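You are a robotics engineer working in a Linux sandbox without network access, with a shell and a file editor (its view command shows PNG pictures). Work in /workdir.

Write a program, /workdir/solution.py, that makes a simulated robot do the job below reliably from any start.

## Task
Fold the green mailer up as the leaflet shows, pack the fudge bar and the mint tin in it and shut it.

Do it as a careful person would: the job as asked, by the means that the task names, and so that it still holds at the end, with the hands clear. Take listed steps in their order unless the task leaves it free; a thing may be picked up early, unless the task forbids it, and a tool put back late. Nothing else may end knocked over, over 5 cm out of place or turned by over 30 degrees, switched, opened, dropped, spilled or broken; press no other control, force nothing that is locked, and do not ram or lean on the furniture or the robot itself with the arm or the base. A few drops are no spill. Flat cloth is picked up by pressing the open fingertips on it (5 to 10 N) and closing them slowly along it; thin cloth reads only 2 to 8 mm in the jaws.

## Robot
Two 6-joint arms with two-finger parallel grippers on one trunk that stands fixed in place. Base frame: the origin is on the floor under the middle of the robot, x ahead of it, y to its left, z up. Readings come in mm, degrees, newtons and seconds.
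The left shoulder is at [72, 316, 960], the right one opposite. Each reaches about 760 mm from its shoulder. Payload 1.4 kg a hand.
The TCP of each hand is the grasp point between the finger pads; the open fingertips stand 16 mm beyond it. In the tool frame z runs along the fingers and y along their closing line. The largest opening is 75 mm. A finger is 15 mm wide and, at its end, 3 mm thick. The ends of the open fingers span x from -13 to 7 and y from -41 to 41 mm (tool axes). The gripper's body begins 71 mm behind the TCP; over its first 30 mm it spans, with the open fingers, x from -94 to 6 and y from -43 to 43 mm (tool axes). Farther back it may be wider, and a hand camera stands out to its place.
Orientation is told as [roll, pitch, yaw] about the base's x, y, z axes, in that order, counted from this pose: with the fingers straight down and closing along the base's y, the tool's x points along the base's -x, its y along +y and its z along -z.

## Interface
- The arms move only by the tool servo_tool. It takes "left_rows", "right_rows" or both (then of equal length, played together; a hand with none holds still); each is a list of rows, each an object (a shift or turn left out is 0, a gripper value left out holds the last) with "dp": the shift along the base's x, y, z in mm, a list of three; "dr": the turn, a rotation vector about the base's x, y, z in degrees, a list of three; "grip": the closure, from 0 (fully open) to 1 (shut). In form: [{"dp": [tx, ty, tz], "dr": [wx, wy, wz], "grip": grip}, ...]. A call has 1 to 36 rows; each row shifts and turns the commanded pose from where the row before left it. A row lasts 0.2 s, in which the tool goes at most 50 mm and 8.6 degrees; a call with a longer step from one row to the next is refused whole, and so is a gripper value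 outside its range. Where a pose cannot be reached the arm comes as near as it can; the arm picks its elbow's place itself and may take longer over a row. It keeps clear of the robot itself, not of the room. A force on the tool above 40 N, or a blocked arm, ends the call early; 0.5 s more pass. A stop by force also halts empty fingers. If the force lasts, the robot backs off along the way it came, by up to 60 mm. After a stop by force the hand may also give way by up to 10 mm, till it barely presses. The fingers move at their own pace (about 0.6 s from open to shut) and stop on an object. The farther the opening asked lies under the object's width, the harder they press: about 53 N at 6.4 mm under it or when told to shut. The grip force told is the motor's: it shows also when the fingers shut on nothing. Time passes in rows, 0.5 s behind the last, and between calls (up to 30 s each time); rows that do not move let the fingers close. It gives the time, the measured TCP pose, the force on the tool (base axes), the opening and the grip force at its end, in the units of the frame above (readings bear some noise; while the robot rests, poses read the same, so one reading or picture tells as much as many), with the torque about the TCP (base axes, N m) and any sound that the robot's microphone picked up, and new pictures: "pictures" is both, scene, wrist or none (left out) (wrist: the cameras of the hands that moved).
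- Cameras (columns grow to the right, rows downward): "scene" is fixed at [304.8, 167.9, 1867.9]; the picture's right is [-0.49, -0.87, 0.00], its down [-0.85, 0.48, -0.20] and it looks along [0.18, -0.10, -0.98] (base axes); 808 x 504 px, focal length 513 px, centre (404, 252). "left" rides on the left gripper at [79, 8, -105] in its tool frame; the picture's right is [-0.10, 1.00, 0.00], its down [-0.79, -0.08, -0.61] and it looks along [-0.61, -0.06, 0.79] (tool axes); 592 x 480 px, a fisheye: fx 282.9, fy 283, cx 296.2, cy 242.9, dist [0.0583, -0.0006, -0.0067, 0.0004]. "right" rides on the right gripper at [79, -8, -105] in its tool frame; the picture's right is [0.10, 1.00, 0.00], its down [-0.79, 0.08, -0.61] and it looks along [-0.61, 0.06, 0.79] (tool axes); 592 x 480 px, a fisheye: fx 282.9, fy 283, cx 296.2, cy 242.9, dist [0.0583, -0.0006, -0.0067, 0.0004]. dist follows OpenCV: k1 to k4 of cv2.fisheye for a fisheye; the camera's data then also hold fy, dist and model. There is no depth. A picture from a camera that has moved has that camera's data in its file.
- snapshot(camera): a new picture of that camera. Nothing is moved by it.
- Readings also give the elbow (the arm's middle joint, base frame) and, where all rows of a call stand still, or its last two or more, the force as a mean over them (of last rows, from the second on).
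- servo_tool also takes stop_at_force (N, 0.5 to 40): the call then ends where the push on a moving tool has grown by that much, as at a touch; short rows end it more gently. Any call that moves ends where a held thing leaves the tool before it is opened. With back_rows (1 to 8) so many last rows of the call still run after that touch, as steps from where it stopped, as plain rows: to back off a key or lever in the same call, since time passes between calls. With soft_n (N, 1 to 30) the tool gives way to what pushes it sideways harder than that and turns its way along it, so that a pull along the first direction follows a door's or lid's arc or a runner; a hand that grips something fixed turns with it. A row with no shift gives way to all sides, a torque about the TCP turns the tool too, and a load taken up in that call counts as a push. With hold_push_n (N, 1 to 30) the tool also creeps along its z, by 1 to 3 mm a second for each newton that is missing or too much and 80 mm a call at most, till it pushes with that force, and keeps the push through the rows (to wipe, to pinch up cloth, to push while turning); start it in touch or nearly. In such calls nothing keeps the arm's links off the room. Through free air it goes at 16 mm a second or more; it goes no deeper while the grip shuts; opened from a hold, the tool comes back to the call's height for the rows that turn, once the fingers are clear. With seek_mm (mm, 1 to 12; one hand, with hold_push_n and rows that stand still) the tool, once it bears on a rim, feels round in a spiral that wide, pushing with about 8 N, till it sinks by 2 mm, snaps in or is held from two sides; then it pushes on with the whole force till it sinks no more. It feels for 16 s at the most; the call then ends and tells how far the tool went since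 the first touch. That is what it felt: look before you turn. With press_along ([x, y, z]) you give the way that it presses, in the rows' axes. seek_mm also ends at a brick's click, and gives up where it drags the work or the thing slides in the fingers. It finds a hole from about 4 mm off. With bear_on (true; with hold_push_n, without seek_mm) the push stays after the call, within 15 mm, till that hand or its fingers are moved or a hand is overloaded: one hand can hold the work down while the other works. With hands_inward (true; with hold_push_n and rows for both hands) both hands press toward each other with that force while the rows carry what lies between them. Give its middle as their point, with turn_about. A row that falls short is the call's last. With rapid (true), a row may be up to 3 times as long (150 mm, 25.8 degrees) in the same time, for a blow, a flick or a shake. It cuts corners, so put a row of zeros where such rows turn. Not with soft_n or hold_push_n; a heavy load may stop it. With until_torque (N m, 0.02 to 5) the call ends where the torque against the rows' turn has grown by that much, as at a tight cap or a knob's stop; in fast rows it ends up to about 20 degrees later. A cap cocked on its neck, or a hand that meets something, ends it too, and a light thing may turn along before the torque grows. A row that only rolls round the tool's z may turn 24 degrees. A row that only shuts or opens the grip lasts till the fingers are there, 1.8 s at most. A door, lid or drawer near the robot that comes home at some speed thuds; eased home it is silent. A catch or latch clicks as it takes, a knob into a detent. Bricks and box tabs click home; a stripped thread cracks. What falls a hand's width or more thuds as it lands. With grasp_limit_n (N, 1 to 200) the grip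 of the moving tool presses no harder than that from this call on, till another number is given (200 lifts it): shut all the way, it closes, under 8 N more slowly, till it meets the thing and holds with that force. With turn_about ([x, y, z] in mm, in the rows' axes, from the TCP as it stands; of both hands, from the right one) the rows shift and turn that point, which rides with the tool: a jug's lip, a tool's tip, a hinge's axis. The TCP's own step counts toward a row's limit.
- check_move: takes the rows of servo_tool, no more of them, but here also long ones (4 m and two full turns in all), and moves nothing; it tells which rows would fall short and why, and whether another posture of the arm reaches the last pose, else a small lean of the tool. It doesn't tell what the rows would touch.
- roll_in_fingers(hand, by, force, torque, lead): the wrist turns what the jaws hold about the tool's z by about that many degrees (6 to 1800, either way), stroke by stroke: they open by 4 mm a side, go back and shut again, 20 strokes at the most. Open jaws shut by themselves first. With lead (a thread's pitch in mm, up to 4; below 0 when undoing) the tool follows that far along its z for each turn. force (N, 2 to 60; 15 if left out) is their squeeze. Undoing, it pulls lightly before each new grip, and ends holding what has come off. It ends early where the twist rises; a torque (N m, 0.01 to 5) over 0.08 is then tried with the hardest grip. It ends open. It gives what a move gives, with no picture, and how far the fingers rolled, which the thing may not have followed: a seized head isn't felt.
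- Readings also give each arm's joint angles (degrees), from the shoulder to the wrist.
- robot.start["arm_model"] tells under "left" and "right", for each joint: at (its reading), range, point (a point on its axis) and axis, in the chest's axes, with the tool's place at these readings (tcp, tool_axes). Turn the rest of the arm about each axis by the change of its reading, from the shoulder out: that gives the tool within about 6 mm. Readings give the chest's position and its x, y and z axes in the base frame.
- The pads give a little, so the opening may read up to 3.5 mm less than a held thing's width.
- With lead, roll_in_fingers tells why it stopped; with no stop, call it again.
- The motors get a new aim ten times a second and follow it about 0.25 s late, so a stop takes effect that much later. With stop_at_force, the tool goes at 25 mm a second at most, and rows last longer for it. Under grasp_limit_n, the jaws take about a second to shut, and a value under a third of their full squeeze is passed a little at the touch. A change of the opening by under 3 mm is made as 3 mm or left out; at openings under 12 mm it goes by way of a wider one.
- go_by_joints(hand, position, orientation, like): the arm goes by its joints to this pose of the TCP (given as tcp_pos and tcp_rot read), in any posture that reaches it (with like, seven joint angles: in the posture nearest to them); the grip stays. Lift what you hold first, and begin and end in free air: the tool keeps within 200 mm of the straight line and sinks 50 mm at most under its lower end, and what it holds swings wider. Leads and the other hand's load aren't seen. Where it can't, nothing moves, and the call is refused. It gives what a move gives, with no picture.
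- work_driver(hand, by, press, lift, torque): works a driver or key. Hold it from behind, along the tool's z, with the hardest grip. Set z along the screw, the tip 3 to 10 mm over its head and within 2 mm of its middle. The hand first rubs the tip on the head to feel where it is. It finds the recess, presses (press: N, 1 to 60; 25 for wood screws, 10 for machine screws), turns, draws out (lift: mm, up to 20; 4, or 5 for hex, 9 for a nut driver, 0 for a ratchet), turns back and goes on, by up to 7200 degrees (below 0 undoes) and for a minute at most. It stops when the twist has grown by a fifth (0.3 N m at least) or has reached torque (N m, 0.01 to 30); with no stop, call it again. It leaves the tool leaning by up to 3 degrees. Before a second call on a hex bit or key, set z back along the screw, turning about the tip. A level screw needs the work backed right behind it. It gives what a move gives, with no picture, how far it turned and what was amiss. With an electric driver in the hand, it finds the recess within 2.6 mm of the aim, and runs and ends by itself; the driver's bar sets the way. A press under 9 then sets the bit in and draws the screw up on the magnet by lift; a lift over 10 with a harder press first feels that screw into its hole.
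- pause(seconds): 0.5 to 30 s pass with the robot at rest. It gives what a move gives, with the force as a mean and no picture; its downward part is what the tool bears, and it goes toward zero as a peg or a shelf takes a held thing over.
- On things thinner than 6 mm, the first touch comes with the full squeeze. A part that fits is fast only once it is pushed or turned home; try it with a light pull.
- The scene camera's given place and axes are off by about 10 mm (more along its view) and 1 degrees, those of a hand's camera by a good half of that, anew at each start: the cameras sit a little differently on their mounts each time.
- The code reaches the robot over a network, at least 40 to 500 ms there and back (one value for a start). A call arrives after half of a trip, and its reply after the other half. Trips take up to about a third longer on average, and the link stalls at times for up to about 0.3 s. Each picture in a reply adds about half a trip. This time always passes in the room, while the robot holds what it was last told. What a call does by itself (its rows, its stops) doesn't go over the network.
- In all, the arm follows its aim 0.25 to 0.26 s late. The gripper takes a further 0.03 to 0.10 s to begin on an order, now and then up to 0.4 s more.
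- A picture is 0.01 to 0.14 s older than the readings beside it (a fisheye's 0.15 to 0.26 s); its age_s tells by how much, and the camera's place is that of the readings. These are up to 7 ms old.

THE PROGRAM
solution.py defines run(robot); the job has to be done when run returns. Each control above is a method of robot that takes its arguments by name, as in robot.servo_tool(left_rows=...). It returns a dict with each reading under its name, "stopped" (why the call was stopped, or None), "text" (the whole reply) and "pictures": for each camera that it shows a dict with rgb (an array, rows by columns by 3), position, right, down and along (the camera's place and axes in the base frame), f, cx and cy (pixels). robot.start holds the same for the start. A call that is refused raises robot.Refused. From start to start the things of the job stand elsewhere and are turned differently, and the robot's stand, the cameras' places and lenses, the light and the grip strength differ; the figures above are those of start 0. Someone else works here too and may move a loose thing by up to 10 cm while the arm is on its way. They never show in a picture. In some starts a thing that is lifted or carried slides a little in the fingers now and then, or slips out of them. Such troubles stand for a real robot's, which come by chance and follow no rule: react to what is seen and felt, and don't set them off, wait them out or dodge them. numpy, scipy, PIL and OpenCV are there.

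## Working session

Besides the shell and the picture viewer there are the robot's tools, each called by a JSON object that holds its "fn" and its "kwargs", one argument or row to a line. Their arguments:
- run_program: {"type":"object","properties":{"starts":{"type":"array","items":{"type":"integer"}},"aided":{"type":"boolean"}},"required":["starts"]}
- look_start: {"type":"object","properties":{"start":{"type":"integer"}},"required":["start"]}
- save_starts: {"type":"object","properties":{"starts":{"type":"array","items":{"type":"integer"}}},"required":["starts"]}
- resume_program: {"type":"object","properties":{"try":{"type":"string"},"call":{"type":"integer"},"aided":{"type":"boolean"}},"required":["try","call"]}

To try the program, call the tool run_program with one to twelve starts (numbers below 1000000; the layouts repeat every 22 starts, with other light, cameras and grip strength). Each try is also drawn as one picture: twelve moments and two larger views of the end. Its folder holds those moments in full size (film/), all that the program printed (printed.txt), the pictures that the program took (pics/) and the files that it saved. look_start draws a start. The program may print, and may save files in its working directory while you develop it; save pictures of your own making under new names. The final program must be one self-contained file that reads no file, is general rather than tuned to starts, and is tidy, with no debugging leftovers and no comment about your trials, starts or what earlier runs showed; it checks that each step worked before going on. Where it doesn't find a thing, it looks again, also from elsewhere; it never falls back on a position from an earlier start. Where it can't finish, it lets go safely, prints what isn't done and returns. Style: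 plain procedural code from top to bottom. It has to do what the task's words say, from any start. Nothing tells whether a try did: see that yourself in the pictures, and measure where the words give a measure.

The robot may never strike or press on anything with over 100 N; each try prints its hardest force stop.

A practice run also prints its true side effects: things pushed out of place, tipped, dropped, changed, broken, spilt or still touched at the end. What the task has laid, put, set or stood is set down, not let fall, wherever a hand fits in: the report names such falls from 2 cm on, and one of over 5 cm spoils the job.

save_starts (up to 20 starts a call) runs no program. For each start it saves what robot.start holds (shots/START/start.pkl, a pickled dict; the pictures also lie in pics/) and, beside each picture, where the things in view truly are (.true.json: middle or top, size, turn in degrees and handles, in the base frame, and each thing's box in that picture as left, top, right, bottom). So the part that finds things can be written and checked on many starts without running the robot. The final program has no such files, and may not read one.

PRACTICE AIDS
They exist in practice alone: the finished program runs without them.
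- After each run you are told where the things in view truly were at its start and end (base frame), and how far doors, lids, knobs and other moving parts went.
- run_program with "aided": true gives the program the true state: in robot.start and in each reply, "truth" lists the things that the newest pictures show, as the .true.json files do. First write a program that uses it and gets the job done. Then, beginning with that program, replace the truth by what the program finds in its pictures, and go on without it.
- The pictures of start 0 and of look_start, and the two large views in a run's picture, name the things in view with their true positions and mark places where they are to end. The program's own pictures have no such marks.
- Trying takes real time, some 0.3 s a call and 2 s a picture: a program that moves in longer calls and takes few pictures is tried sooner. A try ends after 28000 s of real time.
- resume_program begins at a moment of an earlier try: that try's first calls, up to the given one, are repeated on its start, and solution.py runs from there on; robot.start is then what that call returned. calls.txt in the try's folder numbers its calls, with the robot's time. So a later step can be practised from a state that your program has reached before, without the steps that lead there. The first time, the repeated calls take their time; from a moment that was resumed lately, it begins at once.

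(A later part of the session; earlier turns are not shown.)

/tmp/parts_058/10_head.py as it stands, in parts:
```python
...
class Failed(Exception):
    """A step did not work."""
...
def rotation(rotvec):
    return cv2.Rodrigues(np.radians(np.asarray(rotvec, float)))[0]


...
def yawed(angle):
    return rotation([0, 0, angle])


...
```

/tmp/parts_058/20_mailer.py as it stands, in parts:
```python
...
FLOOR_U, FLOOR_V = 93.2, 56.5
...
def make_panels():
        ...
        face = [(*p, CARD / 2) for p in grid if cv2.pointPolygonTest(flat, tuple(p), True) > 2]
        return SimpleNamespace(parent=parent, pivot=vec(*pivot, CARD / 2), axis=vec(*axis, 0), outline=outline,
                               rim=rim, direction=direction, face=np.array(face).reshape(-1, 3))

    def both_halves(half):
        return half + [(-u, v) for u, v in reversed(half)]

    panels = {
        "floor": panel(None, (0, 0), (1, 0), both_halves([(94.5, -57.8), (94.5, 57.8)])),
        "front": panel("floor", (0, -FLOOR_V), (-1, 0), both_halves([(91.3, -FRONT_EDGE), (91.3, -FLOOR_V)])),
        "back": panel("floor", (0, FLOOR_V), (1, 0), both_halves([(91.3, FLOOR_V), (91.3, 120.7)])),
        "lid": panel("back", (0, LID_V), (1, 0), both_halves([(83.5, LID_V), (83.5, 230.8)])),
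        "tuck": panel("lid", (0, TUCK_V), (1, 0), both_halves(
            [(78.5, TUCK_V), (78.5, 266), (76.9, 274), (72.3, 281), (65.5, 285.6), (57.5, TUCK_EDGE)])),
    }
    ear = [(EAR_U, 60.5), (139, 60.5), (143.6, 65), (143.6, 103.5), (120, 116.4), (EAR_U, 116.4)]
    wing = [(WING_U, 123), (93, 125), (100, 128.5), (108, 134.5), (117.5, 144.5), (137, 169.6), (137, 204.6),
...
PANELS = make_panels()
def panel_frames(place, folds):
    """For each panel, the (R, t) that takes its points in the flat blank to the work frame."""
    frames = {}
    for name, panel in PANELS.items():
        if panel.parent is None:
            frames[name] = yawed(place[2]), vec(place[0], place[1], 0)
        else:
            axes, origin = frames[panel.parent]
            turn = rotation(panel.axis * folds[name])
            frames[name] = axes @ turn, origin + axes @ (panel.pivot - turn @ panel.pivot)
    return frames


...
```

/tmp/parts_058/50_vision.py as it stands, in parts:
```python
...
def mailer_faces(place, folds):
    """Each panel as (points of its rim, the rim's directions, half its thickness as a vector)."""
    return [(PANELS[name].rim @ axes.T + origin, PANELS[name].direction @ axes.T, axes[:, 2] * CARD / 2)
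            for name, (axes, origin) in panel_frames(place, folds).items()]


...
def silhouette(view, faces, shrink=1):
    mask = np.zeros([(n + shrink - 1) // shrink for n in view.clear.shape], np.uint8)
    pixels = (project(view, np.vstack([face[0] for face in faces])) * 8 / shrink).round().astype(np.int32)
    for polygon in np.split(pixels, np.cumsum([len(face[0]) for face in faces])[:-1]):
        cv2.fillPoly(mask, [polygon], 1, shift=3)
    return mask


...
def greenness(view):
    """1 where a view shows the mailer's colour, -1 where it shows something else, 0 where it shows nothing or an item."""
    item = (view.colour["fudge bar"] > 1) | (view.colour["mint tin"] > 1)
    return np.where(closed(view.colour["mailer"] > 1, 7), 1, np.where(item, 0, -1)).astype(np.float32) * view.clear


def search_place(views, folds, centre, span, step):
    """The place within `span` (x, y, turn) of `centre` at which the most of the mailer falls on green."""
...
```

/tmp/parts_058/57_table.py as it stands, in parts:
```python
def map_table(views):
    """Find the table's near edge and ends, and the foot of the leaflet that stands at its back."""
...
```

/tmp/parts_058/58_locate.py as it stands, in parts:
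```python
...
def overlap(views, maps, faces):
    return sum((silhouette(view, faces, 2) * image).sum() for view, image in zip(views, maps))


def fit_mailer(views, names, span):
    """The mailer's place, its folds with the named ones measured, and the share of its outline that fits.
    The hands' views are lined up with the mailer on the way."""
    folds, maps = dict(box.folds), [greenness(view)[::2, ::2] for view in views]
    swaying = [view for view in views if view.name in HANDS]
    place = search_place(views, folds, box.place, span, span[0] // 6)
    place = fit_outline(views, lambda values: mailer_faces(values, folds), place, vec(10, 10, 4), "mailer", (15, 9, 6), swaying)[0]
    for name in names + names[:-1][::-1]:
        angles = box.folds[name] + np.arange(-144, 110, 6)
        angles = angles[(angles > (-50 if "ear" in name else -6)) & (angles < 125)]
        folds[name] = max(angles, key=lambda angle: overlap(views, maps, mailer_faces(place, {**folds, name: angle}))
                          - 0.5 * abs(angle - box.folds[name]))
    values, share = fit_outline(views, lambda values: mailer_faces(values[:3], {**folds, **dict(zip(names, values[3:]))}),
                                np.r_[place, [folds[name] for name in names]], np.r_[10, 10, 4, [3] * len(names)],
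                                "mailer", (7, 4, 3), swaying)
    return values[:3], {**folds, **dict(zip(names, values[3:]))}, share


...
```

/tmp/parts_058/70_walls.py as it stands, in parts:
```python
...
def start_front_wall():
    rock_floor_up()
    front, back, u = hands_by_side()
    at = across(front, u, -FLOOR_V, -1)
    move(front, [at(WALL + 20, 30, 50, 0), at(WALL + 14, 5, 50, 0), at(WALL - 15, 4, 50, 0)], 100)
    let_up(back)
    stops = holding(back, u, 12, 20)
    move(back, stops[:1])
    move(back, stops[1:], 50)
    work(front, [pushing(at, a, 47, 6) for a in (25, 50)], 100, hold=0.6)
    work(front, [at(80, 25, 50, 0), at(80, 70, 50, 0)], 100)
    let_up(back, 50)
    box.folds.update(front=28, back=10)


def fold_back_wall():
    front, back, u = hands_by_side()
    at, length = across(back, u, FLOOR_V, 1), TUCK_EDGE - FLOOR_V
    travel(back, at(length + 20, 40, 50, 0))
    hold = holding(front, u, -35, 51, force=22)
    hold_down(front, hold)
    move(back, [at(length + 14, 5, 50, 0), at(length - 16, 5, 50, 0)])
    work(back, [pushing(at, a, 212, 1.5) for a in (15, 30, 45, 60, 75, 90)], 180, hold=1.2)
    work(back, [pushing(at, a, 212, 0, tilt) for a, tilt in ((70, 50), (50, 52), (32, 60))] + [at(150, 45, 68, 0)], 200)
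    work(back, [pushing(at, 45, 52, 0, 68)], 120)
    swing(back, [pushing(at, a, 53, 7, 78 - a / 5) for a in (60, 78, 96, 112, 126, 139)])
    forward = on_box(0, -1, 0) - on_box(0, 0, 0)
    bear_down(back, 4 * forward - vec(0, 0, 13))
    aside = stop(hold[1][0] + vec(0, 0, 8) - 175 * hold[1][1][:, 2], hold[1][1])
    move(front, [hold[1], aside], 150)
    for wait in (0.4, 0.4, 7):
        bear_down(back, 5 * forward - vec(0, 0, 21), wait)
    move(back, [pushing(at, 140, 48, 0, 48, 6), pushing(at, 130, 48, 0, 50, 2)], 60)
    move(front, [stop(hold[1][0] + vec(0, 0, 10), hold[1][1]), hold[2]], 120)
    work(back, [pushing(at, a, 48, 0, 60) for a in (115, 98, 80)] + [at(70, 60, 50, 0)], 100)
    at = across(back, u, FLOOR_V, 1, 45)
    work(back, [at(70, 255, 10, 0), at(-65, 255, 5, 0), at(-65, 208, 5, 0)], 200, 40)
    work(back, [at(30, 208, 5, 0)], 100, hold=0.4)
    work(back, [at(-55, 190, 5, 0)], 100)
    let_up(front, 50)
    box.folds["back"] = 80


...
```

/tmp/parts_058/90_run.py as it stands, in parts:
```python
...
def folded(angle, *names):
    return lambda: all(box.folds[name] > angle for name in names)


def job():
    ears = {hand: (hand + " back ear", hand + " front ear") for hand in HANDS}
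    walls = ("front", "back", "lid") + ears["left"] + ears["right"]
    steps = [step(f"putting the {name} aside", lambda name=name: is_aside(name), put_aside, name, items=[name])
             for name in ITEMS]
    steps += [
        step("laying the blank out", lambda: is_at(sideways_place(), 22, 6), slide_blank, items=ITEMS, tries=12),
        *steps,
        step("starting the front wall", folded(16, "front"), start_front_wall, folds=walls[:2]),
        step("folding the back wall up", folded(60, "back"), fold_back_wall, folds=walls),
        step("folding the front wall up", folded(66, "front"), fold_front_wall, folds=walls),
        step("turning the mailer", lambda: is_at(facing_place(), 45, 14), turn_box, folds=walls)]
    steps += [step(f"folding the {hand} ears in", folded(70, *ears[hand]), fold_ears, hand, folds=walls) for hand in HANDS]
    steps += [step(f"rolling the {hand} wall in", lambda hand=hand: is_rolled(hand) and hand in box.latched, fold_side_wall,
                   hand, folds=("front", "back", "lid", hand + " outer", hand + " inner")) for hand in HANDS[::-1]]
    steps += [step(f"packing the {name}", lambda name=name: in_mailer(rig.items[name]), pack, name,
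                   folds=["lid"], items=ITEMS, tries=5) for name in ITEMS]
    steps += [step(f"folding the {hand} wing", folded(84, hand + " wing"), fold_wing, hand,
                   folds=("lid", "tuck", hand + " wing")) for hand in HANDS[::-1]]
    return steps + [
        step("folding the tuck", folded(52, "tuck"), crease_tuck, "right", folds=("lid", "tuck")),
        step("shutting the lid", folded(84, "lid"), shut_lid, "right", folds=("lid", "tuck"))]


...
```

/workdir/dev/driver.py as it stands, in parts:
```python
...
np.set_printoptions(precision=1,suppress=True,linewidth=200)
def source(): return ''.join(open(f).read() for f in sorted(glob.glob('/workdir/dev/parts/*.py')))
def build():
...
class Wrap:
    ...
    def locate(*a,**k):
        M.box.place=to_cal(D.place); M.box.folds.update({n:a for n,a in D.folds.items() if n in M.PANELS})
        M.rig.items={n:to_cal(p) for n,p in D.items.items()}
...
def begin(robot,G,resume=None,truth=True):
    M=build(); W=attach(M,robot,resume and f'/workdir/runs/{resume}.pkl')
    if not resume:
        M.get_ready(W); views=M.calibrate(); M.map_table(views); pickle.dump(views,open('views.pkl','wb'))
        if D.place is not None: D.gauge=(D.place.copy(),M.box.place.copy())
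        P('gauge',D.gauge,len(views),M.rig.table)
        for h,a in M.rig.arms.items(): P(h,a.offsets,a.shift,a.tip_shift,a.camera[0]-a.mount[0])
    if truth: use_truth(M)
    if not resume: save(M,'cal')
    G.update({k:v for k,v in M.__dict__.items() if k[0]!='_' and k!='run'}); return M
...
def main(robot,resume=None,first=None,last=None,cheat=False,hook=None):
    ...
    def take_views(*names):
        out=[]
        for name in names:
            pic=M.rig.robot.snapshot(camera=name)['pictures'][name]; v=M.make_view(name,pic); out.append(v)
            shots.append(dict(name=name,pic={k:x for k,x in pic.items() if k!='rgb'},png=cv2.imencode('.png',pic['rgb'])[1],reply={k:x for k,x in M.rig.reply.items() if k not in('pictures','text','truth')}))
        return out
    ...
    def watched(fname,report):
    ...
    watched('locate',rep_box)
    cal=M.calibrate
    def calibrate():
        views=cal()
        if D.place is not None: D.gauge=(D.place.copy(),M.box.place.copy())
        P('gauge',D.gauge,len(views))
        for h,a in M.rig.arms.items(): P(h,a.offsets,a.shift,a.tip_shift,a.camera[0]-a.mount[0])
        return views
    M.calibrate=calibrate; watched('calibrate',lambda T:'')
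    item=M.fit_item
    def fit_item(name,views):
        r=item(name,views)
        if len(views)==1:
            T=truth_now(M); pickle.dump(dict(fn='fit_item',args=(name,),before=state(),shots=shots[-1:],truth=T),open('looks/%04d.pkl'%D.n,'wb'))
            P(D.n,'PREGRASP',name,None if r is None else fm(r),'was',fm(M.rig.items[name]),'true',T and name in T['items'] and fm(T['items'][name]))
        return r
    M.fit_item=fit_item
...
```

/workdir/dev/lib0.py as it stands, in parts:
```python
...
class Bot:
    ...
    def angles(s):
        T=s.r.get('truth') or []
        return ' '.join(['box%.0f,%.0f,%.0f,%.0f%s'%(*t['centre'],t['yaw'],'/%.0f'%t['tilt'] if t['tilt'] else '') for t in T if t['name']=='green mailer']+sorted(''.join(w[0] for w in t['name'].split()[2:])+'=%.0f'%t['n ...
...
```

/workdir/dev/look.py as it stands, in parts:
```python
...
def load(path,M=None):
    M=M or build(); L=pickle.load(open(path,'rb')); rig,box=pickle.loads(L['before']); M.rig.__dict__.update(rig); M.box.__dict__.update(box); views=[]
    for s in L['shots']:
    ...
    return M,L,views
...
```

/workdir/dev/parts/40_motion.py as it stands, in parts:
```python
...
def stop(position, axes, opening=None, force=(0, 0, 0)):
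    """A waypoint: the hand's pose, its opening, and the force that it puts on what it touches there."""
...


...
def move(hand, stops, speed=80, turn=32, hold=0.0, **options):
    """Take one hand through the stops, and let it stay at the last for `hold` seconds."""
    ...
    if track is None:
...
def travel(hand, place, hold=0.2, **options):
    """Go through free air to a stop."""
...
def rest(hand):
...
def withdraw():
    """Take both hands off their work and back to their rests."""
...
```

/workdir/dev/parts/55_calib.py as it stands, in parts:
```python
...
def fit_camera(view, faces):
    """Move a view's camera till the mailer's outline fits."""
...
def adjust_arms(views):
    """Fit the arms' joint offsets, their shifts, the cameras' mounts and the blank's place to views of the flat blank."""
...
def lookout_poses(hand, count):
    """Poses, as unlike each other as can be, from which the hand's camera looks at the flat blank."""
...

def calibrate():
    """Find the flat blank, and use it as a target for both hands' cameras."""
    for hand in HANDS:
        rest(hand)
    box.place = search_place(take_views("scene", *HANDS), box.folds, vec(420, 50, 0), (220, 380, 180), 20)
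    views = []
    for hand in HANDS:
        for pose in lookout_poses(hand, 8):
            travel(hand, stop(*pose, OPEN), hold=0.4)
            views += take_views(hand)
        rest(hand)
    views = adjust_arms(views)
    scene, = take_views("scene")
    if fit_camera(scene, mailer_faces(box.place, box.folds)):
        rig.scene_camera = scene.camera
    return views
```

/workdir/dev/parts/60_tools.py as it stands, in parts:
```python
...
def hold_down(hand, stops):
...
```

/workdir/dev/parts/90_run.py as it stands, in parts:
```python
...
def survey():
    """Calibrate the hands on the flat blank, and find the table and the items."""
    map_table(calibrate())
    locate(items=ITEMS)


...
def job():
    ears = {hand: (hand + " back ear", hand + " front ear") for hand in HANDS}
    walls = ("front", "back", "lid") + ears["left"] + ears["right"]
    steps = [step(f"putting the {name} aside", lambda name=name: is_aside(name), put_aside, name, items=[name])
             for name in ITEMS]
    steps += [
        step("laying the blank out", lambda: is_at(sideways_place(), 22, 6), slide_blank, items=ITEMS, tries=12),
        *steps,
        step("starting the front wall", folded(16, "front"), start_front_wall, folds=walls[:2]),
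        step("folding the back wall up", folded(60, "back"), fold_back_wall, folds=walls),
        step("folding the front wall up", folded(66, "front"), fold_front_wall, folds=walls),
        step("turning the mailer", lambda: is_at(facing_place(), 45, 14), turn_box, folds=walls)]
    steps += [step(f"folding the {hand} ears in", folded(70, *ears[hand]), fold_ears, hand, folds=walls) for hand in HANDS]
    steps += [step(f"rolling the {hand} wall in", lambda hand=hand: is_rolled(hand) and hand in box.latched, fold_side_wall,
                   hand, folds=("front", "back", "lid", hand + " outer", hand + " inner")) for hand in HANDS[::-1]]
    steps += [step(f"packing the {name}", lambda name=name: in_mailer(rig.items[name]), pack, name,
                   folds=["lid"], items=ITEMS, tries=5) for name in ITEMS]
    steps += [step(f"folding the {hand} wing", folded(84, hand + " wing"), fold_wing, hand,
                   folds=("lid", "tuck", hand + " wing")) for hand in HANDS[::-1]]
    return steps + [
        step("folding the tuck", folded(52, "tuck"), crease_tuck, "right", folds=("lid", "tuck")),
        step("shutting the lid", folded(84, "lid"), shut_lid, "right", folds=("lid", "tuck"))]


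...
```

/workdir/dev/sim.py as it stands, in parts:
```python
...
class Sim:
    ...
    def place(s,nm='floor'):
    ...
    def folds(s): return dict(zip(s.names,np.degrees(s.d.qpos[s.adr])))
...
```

```bash
cd /workdir && cat dev/parts/75_items.py dev/parts/78_lid.py
```

```text
# ---------------------------------------------------------------- the fudge bar and the mint tin

SQUEEZE = {"fudge bar": 5, "mint tin": 10}
PACKING_TILT = 35
PARKING_TILTS = (0, 18, 35, 48)


def on_item(place, back, height=0.0, opening=None):
    """The stop at which a hand has an item between its fingers, with the hand's bulge along the item."""
    return stop(placed(place, vec(back / 12, 0, 4 + back / 12 + height)), tool_axes(place[2], 0, back), opening)


def plan_carry(place, way, backs):
    """The hand, the turn and the tilt with which an item at `place` can be carried along the way, or None."""
    options = []
    for hand in HANDS:
        for back in backs:
            for turn in (0, 180):
                start = place + vec(0, 0, turn)
                stops = [on_item(start, back, 50, 70), on_item(start, back)]
                stops += [on_item(point, back, height) for point, height in [(start, 16)] + way]
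                options.append((min(planned(hand, stops)[1], 50) - abs(back - 25) / 10, hand, turn, back))
    room, *choice = max(options)
    return choice if room > 8 else None


def carry(name, way, backs):
    """Pick an item up, and set it down at the end of the way, a list of (place, height)."""
    choice = plan_carry(rig.items[name], way, backs)
    if choice is None:
        raise Failed(f"no hand can take the {name}")
    hand, turn, back = choice
    start = rig.items[name] + vec(0, 0, turn)
    travel(hand, on_item(start, back, 50, 70), hold=0.4)
    seen = fit_item(name, take_views(hand))
    change = None if seen is None else vec(*(seen - start)[:2], wrap(2 * (seen[2] - start[2])) / 2)
    if change is None or np.linalg.norm(change) > 16:
        raise Failed(f"the {name} is no longer where it was")
    start = start + change
    move(hand, [on_item(start, back, 30), on_item(start, back)], 60, hold=0.2)
    set_opening(hand, 0, 2, grasp_limit_n=SQUEEZE[name])
    if not 42 < width_now(hand) < 54:
        raise Failed(f"the {hand} hand hasn't got the {name}")
    goal, floor = way[-1]
    move(hand, [on_item(place, back, height) for place, height in [(start, 16)] + way[:-1]], 130, 40)
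    move(hand, [on_item(goal, back, floor + 14)], 70, hold=0.2)
    move(hand, [stop(*on_item(goal, back, floor)[:3], (0, 0, -2))], 30, hold=0.2)
    set_opening(hand, 55)
    move(hand, [on_item(goal, back, way[-2][1] + 20)], 80)
    rig.items[name] = goal


def room_beside_work(name, place):
    """How far an item at this place keeps from where the blank and the low parts of the hands will move."""
    points, xs = item_points(name, place)[:, :2], sorted([sideways_place()[0], facing_place()[0]])
    way = np.vstack([mailer_points(step, box.folds)[::3, :2] for step in way_between(box.place, sideways_place(), 8)])
    from_hands = np.maximum(np.abs(points[:, 1]) - 362, np.maximum(xs[0] - 60 - points[:, 0], points[:, 0] - xs[1] - 130))
    return min(least_distance(points, np.full(len(points), 15), way, 0), from_hands.min())


def parking_place(name):
    """The place toward the end of the table, on the item's side, that is most out of the way."""
    table, place = rig.table, rig.items[name]
    side, end = (1, table.left) if place[1] > 0 else (-1, -table.right)
    spots = [vec(x + max(350, table.near + 62), side * min(y, end - 32), 0) for y in (440, 500) for x in (0, 60, 120)]
    spots.sort(key=lambda spot: -(min(room_beside_work(name, spot), 25) // 5))
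    return next((spot for spot in spots if plan_carry(place, [(spot, 0)], PARKING_TILTS)), spots[0])


def is_aside(name):
    place = rig.items[name]
    if room_beside_work(name, place) > 0 and plan_carry(place, [(vec(400, np.sign(place[1]) * 170, 0), 16)], [PACKING_TILT]):
        return True
    return np.linalg.norm((parking_place(name) - place)[:2]) < 18 and abs(sin(place[2])) < 0.2


def put_aside(name):
    spot = parking_place(name)
    carry(name, [(spot, 16), (spot, 0)], PARKING_TILTS)


def pack(name):
    """Lay an item on the mailer's floor, beside the other one if that is in already."""
    def across_box(place):
        return ((place - box.place) @ yawed(box.place[2]))[0]

    side, floor = np.sign(across_box(rig.items[name])), CARD
    beside = vec(*on_box(side * 165, 4, 0)[:2], box.place[2] + 90)
    for other, place in rig.items.items():
        if other != name and in_mailer(place):
            side = -np.sign(across_box(place))
            if min(-side * across_box(point) for point in item_points(other, place)) < -4:
                floor += ITEMS[other][2]
    goal = vec(*on_box(side * 31.5, 4, 0)[:2], beside[2])
    carry(name, [(beside, 16), (beside, 82), (goal, 82), (goal, floor)], [PACKING_TILT])


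# ---------------------------------------------------------------- the wings, the tuck and the lid

CREASE_MOMENT = 290.0


def from_side(hand, tilt, turn=0.0):
    """Tool axes with the jaws closing along v, the wrist tilted to the hand's own side and turned toward the front."""
    return rotation(yawed(box.place[2])[:, 0] * turn) @ box_axes(hand, 0, tilt, -90)


def front_finger(hand, point, axes, opening, force=(0, 0, 0)):
    """The stop at which the fingertip on the front's side is at the point."""
    return stop(point - SIDE[hand] * axes[:, 1] * opening / 2, axes, opening, force)


def on_panel(name, point, folds):
    """Where a point of the flat blank is with these folds, and the way that its panel's inside faces."""
    turn, origin = panel_frames(box.place, {**box.folds, **folds})[name]
    return turn @ vec(*point) + origin, turn[:, 2]


def lid_lean():
    return box.folds["back"] + box.folds["lid"] - 90


def on_tuck(hand, angle, opening=None, down=0.0, away=0.0, rock=0.0):
    """The stop at which a hand has the tuck, bent by `angle`, between its fingers, with the mailer rocked back by `rock`."""
    axes, edge = from_side(hand, 46, lid_lean() + angle - rock), on_box(0, FLOOR_V + 1.5, 0)
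    rocked = rotation(-rock * yawed(box.place[2])[:, 0])
    point = edge + rocked @ (on_panel("tuck", (SIDE[hand] * 18, TUCK_V + 22, 1.5), {"tuck": angle})[0] - edge)
    return stop(point - away * axes[:, 2], axes, opening, -down * rocked[:, 2])


def grip_tuck(hand):
    """Take the tuck, and hold the lid and the mailer under it down by it."""
    travel(hand, on_tuck(hand, box.folds["tuck"], 50, away=80))
    move(hand, [on_tuck(hand, box.folds["tuck"])], hold=0.2)
    grip_card(hand, 25)
    move(hand, [on_tuck(hand, box.folds["tuck"], down=7)], 60)


def release_tuck(hand):
    move(hand, [on_tuck(hand, box.folds["tuck"])])
    set_opening(hand, 40)
    move(hand, [on_tuck(hand, box.folds["tuck"], away=80)], 100)


def fold_wing(hand):
    """Sweep a wing round with one finger and pinch it flat to the lid, so that it stays at over a right angle."""
    name, s, axes = hand + " wing", SIDE[hand], from_side(hand, 62, lid_lean())

    def sweeping(angle, force, radius=44, gap=3):
        point, inward = on_panel(name, (s * (WING_U + radius), LID_V + 60, -gap), {name: angle})
        return front_finger(hand, point, axes, 62, force * inward)

    def astride_lid(u, opening):
        return stop(on_panel("lid", (s * u, LID_V + 60, 3), {})[0], axes, opening)

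    grip_tuck(OTHER[hand])
    travel(hand, sweeping(0, 0, 85, 25))
    move(hand, [sweeping(0, 0, 44, 22)], 100)
    swing(hand, [sweeping(a, 4, gap=6 - a / 30) for a in (15, 38, 60, 82, 104, 124, 142)])
    work(hand, [astride_lid(44, 30)], 50)
    set_opening(hand, 0, 4, grasp_limit_n=14)
    move(hand, [astride_lid(48, 44)], 40, hold=0.4)
    move(hand, [sweeping(a, 0) for a in (130, 110, 90, 65)] + [sweeping(40, 0, 85)], 80)
    box.folds[name] = 100
    rest(hand)
    release_tuck(OTHER[hand])


def clawing(hand, lid, tuck, opening, lid_moment=0.0, tuck_moment=0.0, gap=2):
    """The stop at which the front fingertip bears on the tuck, with the other one behind the lid."""
    folds, crease_axis = {"lid": lid, "tuck": tuck}, yawed(box.place[2])[:, 0]
    point = on_panel("tuck", (SIDE[hand] * 5, TUCK_V + 40, -gap), folds)[0]
    levers = [np.cross(crease_axis, point - on_panel("lid", (0, v, 1.5), folds)[0]) for v in (LID_V, TUCK_V)]
    force = np.linalg.solve(levers + [crease_axis], vec(lid_moment, tuck_moment, 0))
    return front_finger(hand, point, from_side(hand, 66, max(-15, lid - 35)), opening, force)


def crease_tuck(hand):
    """Bend the held tuck forward; where the wrist goes no farther, rock the mailer back on its edge."""
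    grip_tuck(hand)
    move(hand, [on_tuck(hand, angle - lid_lean(), down=7, rock=rock) for angle, rock in (
        (25, 0), (50, 0), (74, 0), (86, 7), (97, 14), (108, 22)) if angle > box.folds["tuck"]], 60, hold=4)
    move(hand, [on_tuck(hand, angle - lid_lean(), down=6, rock=rock) for angle, rock in ((92, 14), (78, 7), (64, 0))], 50)
    box.folds["tuck"] = 62
    release_tuck(hand)


def shut_lid(hand):
    """Lead the pinched tuck in behind the front wall, and press the lid home."""
    def leading(lid, opening=None):
        position, axes, _, _ = clawing(hand, lid, 110, 43)
        return stop(position, axes, opening, (0, 0, -CREASE_MOMENT / (88 * sin(max(lid, 20) + 11))))

    def pressing(lid, turn, down):
        axes = from_side(hand, 60, turn)
        return stop(on_panel("lid", (0, TUCK_V - 34, -2), {"lid": lid})[0] + SIDE[hand] * 31 * axes[:, 1], axes, 62, (0, 0, -down))

    start = box.folds["tuck"]
    travel(hand, clawing(hand, 0, start, 62, gap=35))
    move(hand, [clawing(hand, 0, start, 62, gap=7)], 50)
    swing(hand, [clawing(hand, lid, tuck, 62, lid_moment, moment, 7) for lid, tuck, lid_moment, moment in (
        (4, start + 3, 90, 90), (6, 78, 130, 130), (8, 93, 130, 180), (10, 108, 160, 230))], 60)
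    move(hand, [leading(12, 46)], 50)
    set_opening(hand, 0, 1.2, grasp_limit_n=13)
    for lid in (30, 45, 56, 65):
        move(hand, [leading(lid)], 50)
    set_opening(hand, 62, 0.4)
    move(hand, [pressing(73, 15, 4)], 60)
    move(hand, [pressing(80, 0, 5), pressing(90, 0, 12)], 30, hold=1)
    move(hand, [pressing(90, 0, 0)])
    let_up(hand, 80)
    box.folds.update(lid=90, tuck=90)
```

```bash
cd /workdir && cat > /tmp/a.py <<'E'
import sys; sys.path.insert(0,'/workdir/dev')
from look import *
import json
for n in range(20):
    st=pickle.load(open(f'/workdir/shots/{n}/start.pkl','rb')); p=st['pictures']['scene']; print(n,np.round(p['position']),round(p['f']),end=' | ')
print()
for f in ('0136','0117'):
    M,L,views=load(f'runs/058_start16/looks/{f}.pkl'); T=L['truth']; folds={**M.box.folds}
    maps=[M.greenness(v)[::2,::2] for v in views]
    print(folds['front'],[(a,[int(M.overlap([v],[m],M.mailer_faces(T['place'],{**folds,'front':a}))-M.overlap([v],[m],M.mailer_faces(T['place'],folds))) for v,m in zip(views,maps)]) for a in range(10,110,10)])
E
python3 /tmp/a.py; python3 dev/look.py runs/058_start16/looks/0087.pkl mailer
```

```text
0 [ 305.  168. 1868.] 513 | 1 [ 205. -175. 1772.] 643 | 2 [ 343.  -98. 1811.] 374 | 3 [-108.   97. 2010.] 692 | 4 [ 158.  164. 1807.] 470 | 5 [ 231.   48. 1799.] 585 | 6 [ 295.    6. 1774.] 446 | 7 [ 272. -105. 1810.] 692 | 8 [ 195.  196. 1844.] 546 | 9 [ 260. -192. 1844.] 407 | 10 [ 265.   23. 1778.] 668 | 11 [ 225. -207. 1848.] 422 | 12 [ 294.   42. 1807.] 680 | 13 [ 174.  -45. 2146.] 692 | 14 [ 236. -237. 1791.] 643 | 15 [ 240.   -8. 1762.] 662 | 16 [  -3. -691. 1440.] 692 | 17 [ 174.   12. 2161.] 692 | 18 [ 282. -143. 1813.] 442 | 19 [  79.   -5. 1807.] 676 | 
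80 [(10, [-655, 0, -1341]), (20, [-522, 0, -1129]), (30, [-369, 0, -845]), (40, [-196, 0, -527]), (50, [-27, 0, -170]), (60, [0, -1, 0]), (70, [0, 0, 0]), (80, [0, 0, 0]), (90, [0, 0, 0]), (100, [0, 0, 0])]
25.580730702551694 [(10, [-149, 0, -24]), (20, [-17, 0, 131]), (30, [-61, 0, -139]), (40, [-223, -1, -463]), (50, [-398, -1, -798]), (60, [-422, -1, -988]), (70, [-422, -1, -991]), (80, [-422, -1, -992]), (90, [-422, 0, -992]), (100, [-422, 0, -992])]
```

View /tmp/look.png

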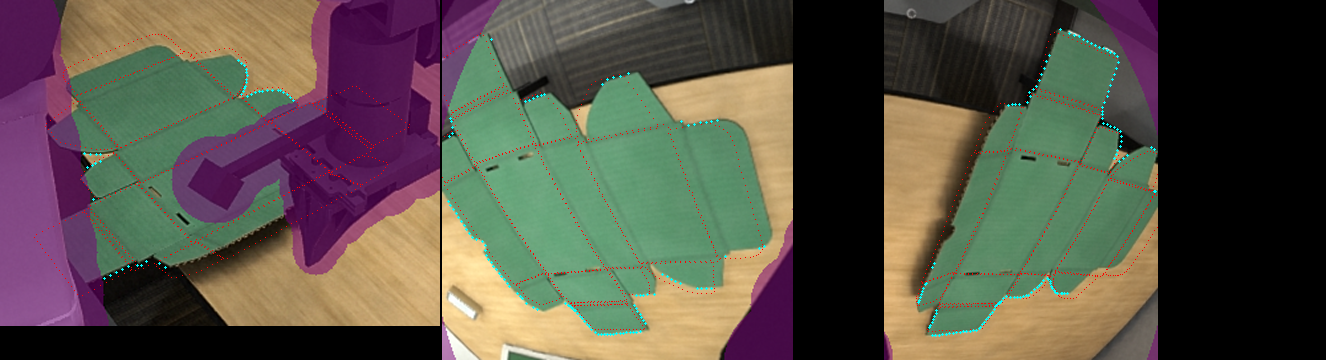

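```bash
cd /workdir && python3 - <<'E'
def sub(f,a,b,n=1):
    p='/workdir/dev/parts/'+f; s=open(p).read(); assert s.count(a)>=1,(f,a); open(p,'w').write(s.replace(a,b))
sub('20_mailer.py','"floor": panel(None, (0, 0), (1, 0),','"floor": panel(None, (0, FLOOR_V), (-1, 0),')
sub('20_mailer.py','''    frames = {}
    for name, panel in PANELS.items():
        if panel.parent is None:
            frames[name] = yawed(place[2]), vec(place[0], place[1], 0)
        else:
            axes, origin = frames[panel.parent]
            turn = rotation(panel.axis * folds[name])
            frames[name] = axes @ turn, origin + axes @ (panel.pivot - turn @ panel.pivot)
    return frames
''','''    frames = {}
    for name, panel in PANELS.items():
        axes, origin = frames[panel.parent] if panel.parent else (yawed(place[2]), vec(place[0], place[1], 0))
        turn = rotation(panel.axis * folds[name])
        frames[name] = axes @ turn, origin + axes @ (panel.pivot - turn @ panel.pivot)
    return frames
''')
sub('58_locate.py','- 0.5 * abs(angle - box.folds[name]))','- len(PANELS[name].face) / 30 * abs(angle - box.folds[name]))')
sub('58_locate.py','''        angles = angles[(angles > (-50 if "ear" in name else -6)) & (angles < 125)]''','''        angles = angles[(angles > (-50 if "ear" in name else -6)) & (angles < (12 if name == "floor" else 125))]''')
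sub('70_walls.py','box.folds.update(front=28, back=10)','box.folds.update(floor=3, front=24, back=6)')
sub('70_walls.py','''    hold_down(front, hold)
    move(back, [at(length + 14''','''    hold_down(front, hold)
    box.folds["floor"] = 0
    move(back, [at(length + 14''')
sub('90_run.py','start_front_wall, folds=walls[:2])','start_front_wall, folds=("front", "back", "floor"))')
p='/workdir/dev/parts/55_calib.py'; s=open(p).read()
a=s.index("def calibrate():")
s=s[:a]+'''def calibrate(count):
    """Find the flat blank, and use it as a target for both hands' cameras.  Gives their views."""
    for hand in HANDS:
        rest(hand)
    first = take_views("scene", *HANDS)
    box.place = search_place(first, box.folds, vec(420, 50, 0), (220, 380, 180), 20)
    views = []
    for hand in HANDS:
        for pose in lookout_poses(hand, count):
            travel(hand, stop(*pose, OPEN), hold=0.4)
            views += take_views(hand)
        rest(hand)
    scene, = take_views("scene")
    near = cv2.dilate(silhouette(scene, mailer_faces(box.place, box.folds)), np.ones((25, 25))) * scene.clear * first[0].clear
    before, after = ((view.colour["mailer"] > 1) & (near > 0) for view in (first[0], scene))
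    if (before != after).sum() > 0.04 * after.sum():
        raise Failed("the blank has been moved")
    views = adjust_arms(views)
    if fit_camera(scene, mailer_faces(box.place, box.folds)):
        rig.scene_camera = scene.camera
    return views


'''
open(p,'w').write(s)
sub('90_run.py','''    map_table(calibrate())
    locate(items=ITEMS)
''','''    for count in (8, 9, 12):
        try:
            map_table(calibrate(count))
            return locate(items=ITEMS)
        except Failed as trouble:
            print(f"While looking round: {trouble}.")
            withdraw()
    raise Failed("the things weren't found")
''')
p='/workdir/dev/driver.py'; s=open(p).read()
s=s.replace("    def calibrate():\n        views=cal()","    def calibrate(n):\n        views=cal(n)").replace("watched('calibrate',lambda T:'')","watched('calibrate',lambda T,n:'')").replace("views=M.calibrate();","views=M.calibrate(8);")
open(p,'w').write(s)
E
cat > /tmp/a.py <<'E'
import sys; sys.path.insert(0,'/workdir/dev')
from look import *
for f in sorted(glob.glob('runs/05[58]*/looks/*.pkl')):
    L=pickle.load(open(f,'rb'))
    if L['fn']=='calibrate':
        M,L,views=load(f); sc=[v for v in views if v.name=='scene']; 
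        st=pickle.load(open(f.split('looks')[0]+'s00.pkl','rb')); place=st[1]['place']
        near=cv2.dilate(M.silhouette(sc[1],M.mailer_faces(place,M.box.folds)),np.ones((25,25)))*sc[0].clear*sc[1].clear
        b,a=((v.colour['mailer']>1)&(near>0) for v in sc); print(f,(a!=b).sum()/a.sum())
    if L['fn']=='locate' and tuple(L['args'][0] if L['args'] else ())==('front','back'):
        M,L,views=load(f); T=L['truth']; M.box.folds.update(floor=3,front=24,back=6); M.looks=lambda:[views]
        M.locate(('front','back','floor')); print(f,np.round(M.box.place-T['place'],1),{k:round(M.box.folds[k]) for k in('front','back','floor')},T['folds']['front'],T['folds']['back'])
E
python3 /tmp/a.py; python3 dev/relook.py runs/058*/looks/*.pkl | cut -c1-170 | awk 'NR%1==0' > /tmp/relook.txt; grep -c . /tmp/relook.txt; grep "start16\|start9\|start1/" /tmp/relook.txt
```

```text
runs/055_start10/looks/0040.pkl 0.0006964216218430594
runs/055_start10/looks/0117.pkl [-0.  -1.8 -0.2] {'front': 22, 'back': 7, 'floor': 7} 22.5 6.6
runs/055_start4/looks/0040.pkl 0.0005678054320052995
runs/055_start4/looks/0140.pkl [ 0.2 -1.9 -0.2] {'front': 23, 'back': 6, 'floor': 6} 23.0 6.9
runs/058_start1/looks/0040.pkl 0.0006748288826761785
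runs/058_start1/looks/0100.pkl [ 0.4  0.5 -0.2] {'front': 23, 'back': 7, 'floor': 7} 22.4 6.4
runs/058_start14/looks/0040.pkl 0.001244507657531811
runs/058_start14/looks/0120.pkl [0.6 0.4 0.6] {'front': 24, 'back': 6, 'floor': 6} 22.9 6.9
runs/058_start16/looks/0040.pkl 0.004697544090984012
runs/058_start16/looks/0087.pkl [-6.1  0.2 -1.4] {'front': 15, 'back': 7, 'floor': 6} 20.7 4.9
runs/058_start7/looks/0040.pkl 0.00024642129079952506
runs/058_start7/looks/0110.pkl [-1.  -0.   0.4] {'front': 21, 'back': 7, 'floor': 7} 23.4 6.4
runs/058_start9/looks/0040.pkl 0.0016915703411333521
runs/058_start9/looks/0117.pkl [-0.1 -0.9 -0.4] {'front': 22, 'back': 7, 'floor': 7} 22.6 6.7
72
058_start1/0045 1s 0.92 err 0,-0,0  f:-1,0,-0 m:0,-0,-0 
058_start1/0058 1s 0.92 err 0,-0,0  f:-0,-0,-1 
058_start1/0071 1s 0.92 err 0,-0,0  m:1,-0,-0 
058_start1/0081 1s 0.93 err 1,-1,1  f:0,-0,-0 m:-0,-1,-0 
058_start1/0100 1s 0.77 err 1,-0,-0 F=37/22 B=-1/6 
058_start1/0130 1s 0.91 err 0,-0,-0 F=22/22 B=78/78 L=3/1 lbe=-14/-14 lfe=0/-0 rbe=-13/-14 rfe=4/0 
058_start1/0149 1s 0.93 err 1,-1,-0 F=80/81 B=78/78 L=2/1 lbe=-13/-14 lfe=-2/-1 rbe=-13/-14 rfe=-1/-1 
058_start1/0159 1s 0.96 err 0,-0,0 F=81/81 B=74/74 L=-0/-1 lbe=-16/-14 lfe=-1/-1 rbe=-15/-14 rfe=-1/-1 
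058_start1/0181 1s 0.97 err 1,0,1 F=94/81 B=69/69 L=-1/-1 lbe=97/94 lfe=92/94 rbe=-14/-14 rfe=-2/-1 
058_start1/0203 1s 0.96 err 1,0,0 F=84/81 B=69/68 L=-0/-1 lbe=96/94 lfe=93/94 rbe=92/88 rfe=92/94 
058_start1/0247 1s 0.97 err 1,-1,0 F=88/89 B=86/86 L=2/1 ro=92/90 ri=90/109 
058_start1/0286 1s 0.94 err 1,-1,0 F=83/81 B=82/82 L=1/1 ro=9/12 ri=13/60 
058_start1/0333 1s 0.94 err 2,-3,-0 F=83/81 B=88/88 L=1/0 ro=9/12 ri=7/57 
058_start16/0045 1s 0.94 err -1,-0,-0  f:2,2,0 m:-3,-1,0 
058_start16/0058 1s 0.94 err -1,-0,-0  f:5,5,-1 
058_start16/0068 1s 0.88 err -6,-1,-1  f:6,4,-2 m:-3,-1,0 
058_start16/0087 1s 0.84 err -11,5,-3 F=26/21 B=-0/5 
058_start16/0117 1s 0.87 err -2,-1,-1 F=17/21 B=70/71 L=2/0 lbe=-0/-1 lfe=1/0 rbe=-1/-1 rfe=2/0 
058_start16/0136 1s 0.91 err -1,-1,-1 F=62/80 B=70/71 L=2/0 lbe=-1/-1 lfe=-0/-1 rbe=-2/-1 rfe=-0/-1 
058_start16/0155 1s 0.91 err -2,-1,-1 F=65/82 B=70/71 L=2/0 lbe=-0/-1 lfe=-1/-1 rbe=-2/-1 rfe=-1/-1 
058_start16/0174 1s 0.91 err -2,-1,-1 F=66/83 B=70/71 L=2/0 lbe=-1/-1 lfe=-1/-1 rbe=-2/-1 rfe=-1/-1 
058_start9/0045 1s 0.97 err 0,-1,-0  f:3,-1,1 m:0,-2,0 
058_start9/0058 1s 0.97 err 1,-1,-0  m:-3,-1,-1 
058_start9/0068 1s 0.98 err -0,-1,0  f:2,-1,1 m:-3,-2,-0 
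058_start9/0078 1s 0.95 err -1,-0,-0  f:3,-0,1 m:-3,-2,-0 
058_start9/0088 1s 0.93 err -0,-1,-0  f:0,-1,1 m:-3,-2,-1 
058_start9/0098 1s 0.96 err -0,-0,-0  f:1,-0,1 m:-3,-2,-0 
058_start9/0117 1s 0.86 err 0,-0,-0 F=36/23 B=-1/7 
058_start9/0147 1s 0.97 err -0,-1,-0 F=21/22 B=77/78 L=3/0 lbe=-13/-15 lfe=2/0 rbe=-16/-15 rfe=0/-0 
058_start9/0166 1s 0.98 err 0,-1,-0 F=84/80 B=77/78 L=3/0 lbe=-14/-15 lfe=1/-1 rbe=-15/-15 rfe=-1/-1 
058_start9/0176 1s 0.97 err -2,-1,-1 F=81/80 B=76/77 L=1/-0 lbe=-16/-15 lfe=-0/-1 rbe=-15/-15 rfe=-0/-1 
058_start9/0198 1s 0.97 err -2,-1,-1 F=82/80 B=71/71 L=0/-0 lbe=92/88 lfe=92/97 rbe=-15/-15 rfe=-1/-1 
058_start9/0220 1s 0.98 err -1,-0,-1 F=81/81 B=66/66 L=0/-0 lbe=91/88 lfe=92/97 rbe=96/93 rfe=92/91 
058_start9/0265 1s 0.97 err 2,0,-0 F=90/89 B=90/88 L=-1/1 ro=91/90 ri=97/92 
058_start9/0303 1s 0.96 err 1,-0,-0 F=90/90 B=90/89 L=1/1 lo=88/90 li=90/91 
058_start9/0316 1s 0.93 err 2,-0,-1 L=1/1 f:2,1,0 m:-3,-2,-1 
058_start9/0329 1s 0.95 err 2,-0,-1 L=1/1 f:3,1,0 m:-0,0,-1 
058_start9/0354 0s 0.95 err 2,-0,0 L=1/0 T=1/1 rw=104/101 
058_start9/0379 1s 0.93 err 3,0,-0 L=0/-0 T=2/2 lw=102/100 
058_start9/0393 1s 0.93 err 4,1,-1 L=-0/-1 T=63/62 
058_start9/0414 0s 0.97 err 2,-1,-0 L=87/91 T=86/88 
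```

```bash
cd /workdir && python3 - <<'E'
def sub(f,a,b,n=1):
    p='/workdir/dev/parts/'+f; s=open(p).read(); assert s.count(a)>=1,(f,a); open(p,'w').write(s.replace(a,b))
sub('58_locate.py','''    return values[:3], {**folds, **dict(zip(names, values[3:]))}, share''','''    folds.update({name: np.clip(angle, folds[name] - 5, folds[name] + 5) for name, angle in zip(names, values[3:])})
    return values[:3], folds, share''')
sub('90_run.py','folded(16, "front")','folded(12, "front")')
E
python3 dev/relook.py runs/058_start16/looks/01*.pkl runs/058_start1/looks/01[4-9]*.pkl | cut -c1-170
cat > solution.py <<'E'
import sys; sys.path.insert(0,'/workdir/dev')
import driver
def run(robot): driver.main(robot)
E
timeout 500 python3 dev/dryjob.py ':' 0 3 2>&1 | tail -8 | cut -c1-250
```

```text
058_start16/0117 1s 0.87 err -2,-1,-1 F=21/21 B=70/71 L=2/0 lbe=1/-1 lfe=1/0 rbe=-1/-1 rfe=2/0 
058_start16/0136 1s 0.91 err -1,-1,-1 F=75/80 B=70/71 L=2/0 lbe=1/-1 lfe=-0/-1 rbe=-2/-1 rfe=-0/-1 
058_start16/0155 2s 0.91 err -2,-1,-1 F=75/82 B=70/71 L=2/0 lbe=0/-1 lfe=-1/-1 rbe=-2/-1 rfe=-1/-1 
058_start16/0174 1s 0.91 err -2,-1,-1 F=75/83 B=70/71 L=2/0 lbe=1/-1 lfe=-1/-1 rbe=-2/-1 rfe=-1/-1 
058_start1/0149 1s 0.93 err 1,-1,-0 F=80/81 B=78/78 L=2/1 lbe=-13/-14 lfe=1/-1 rbe=-13/-14 rfe=-1/-1 
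058_start1/0159 1s 0.96 err 0,-0,0 F=81/81 B=74/74 L=-0/-1 lbe=-16/-14 lfe=-1/-1 rbe=-12/-14 rfe=-1/-1 
058_start1/0181 1s 0.97 err 1,0,1 F=94/81 B=69/69 L=1/-1 lbe=97/94 lfe=92/94 rbe=-14/-14 rfe=-2/-1 
0 near340 far805 -470..630 1:j23/g97 ->[402, -438, 0] 2:j18/g99 2:j22/g99 5:j12/g66 6:j20/g61 7:j21/g5 8:j20/g66 9:j20/g39 10:j20/g39 11:j20/g26 12:j20/g26 13:j23/g84 14:j30/g78 15:j20/g49 16:j20/g49 17:j7/g71 18:j22/g91
3 near175 far620 -425..705 0:j23/g85 ->[350, 440, 0] 1:j23/g85 ->[350, -393, 0] 2:j25/g22 2:j24/g40 2:j26/g24 5:j23/g46 6:j20/g41 7:j21/g6 8:j19/g4 9:j20/g24 10:j20/g24 11:j20/g26 12:j20/g26 13:j23/g26 14:j22/g26 15:j20/g49 16:j20/g49 17:j4/g61 18:j2
```

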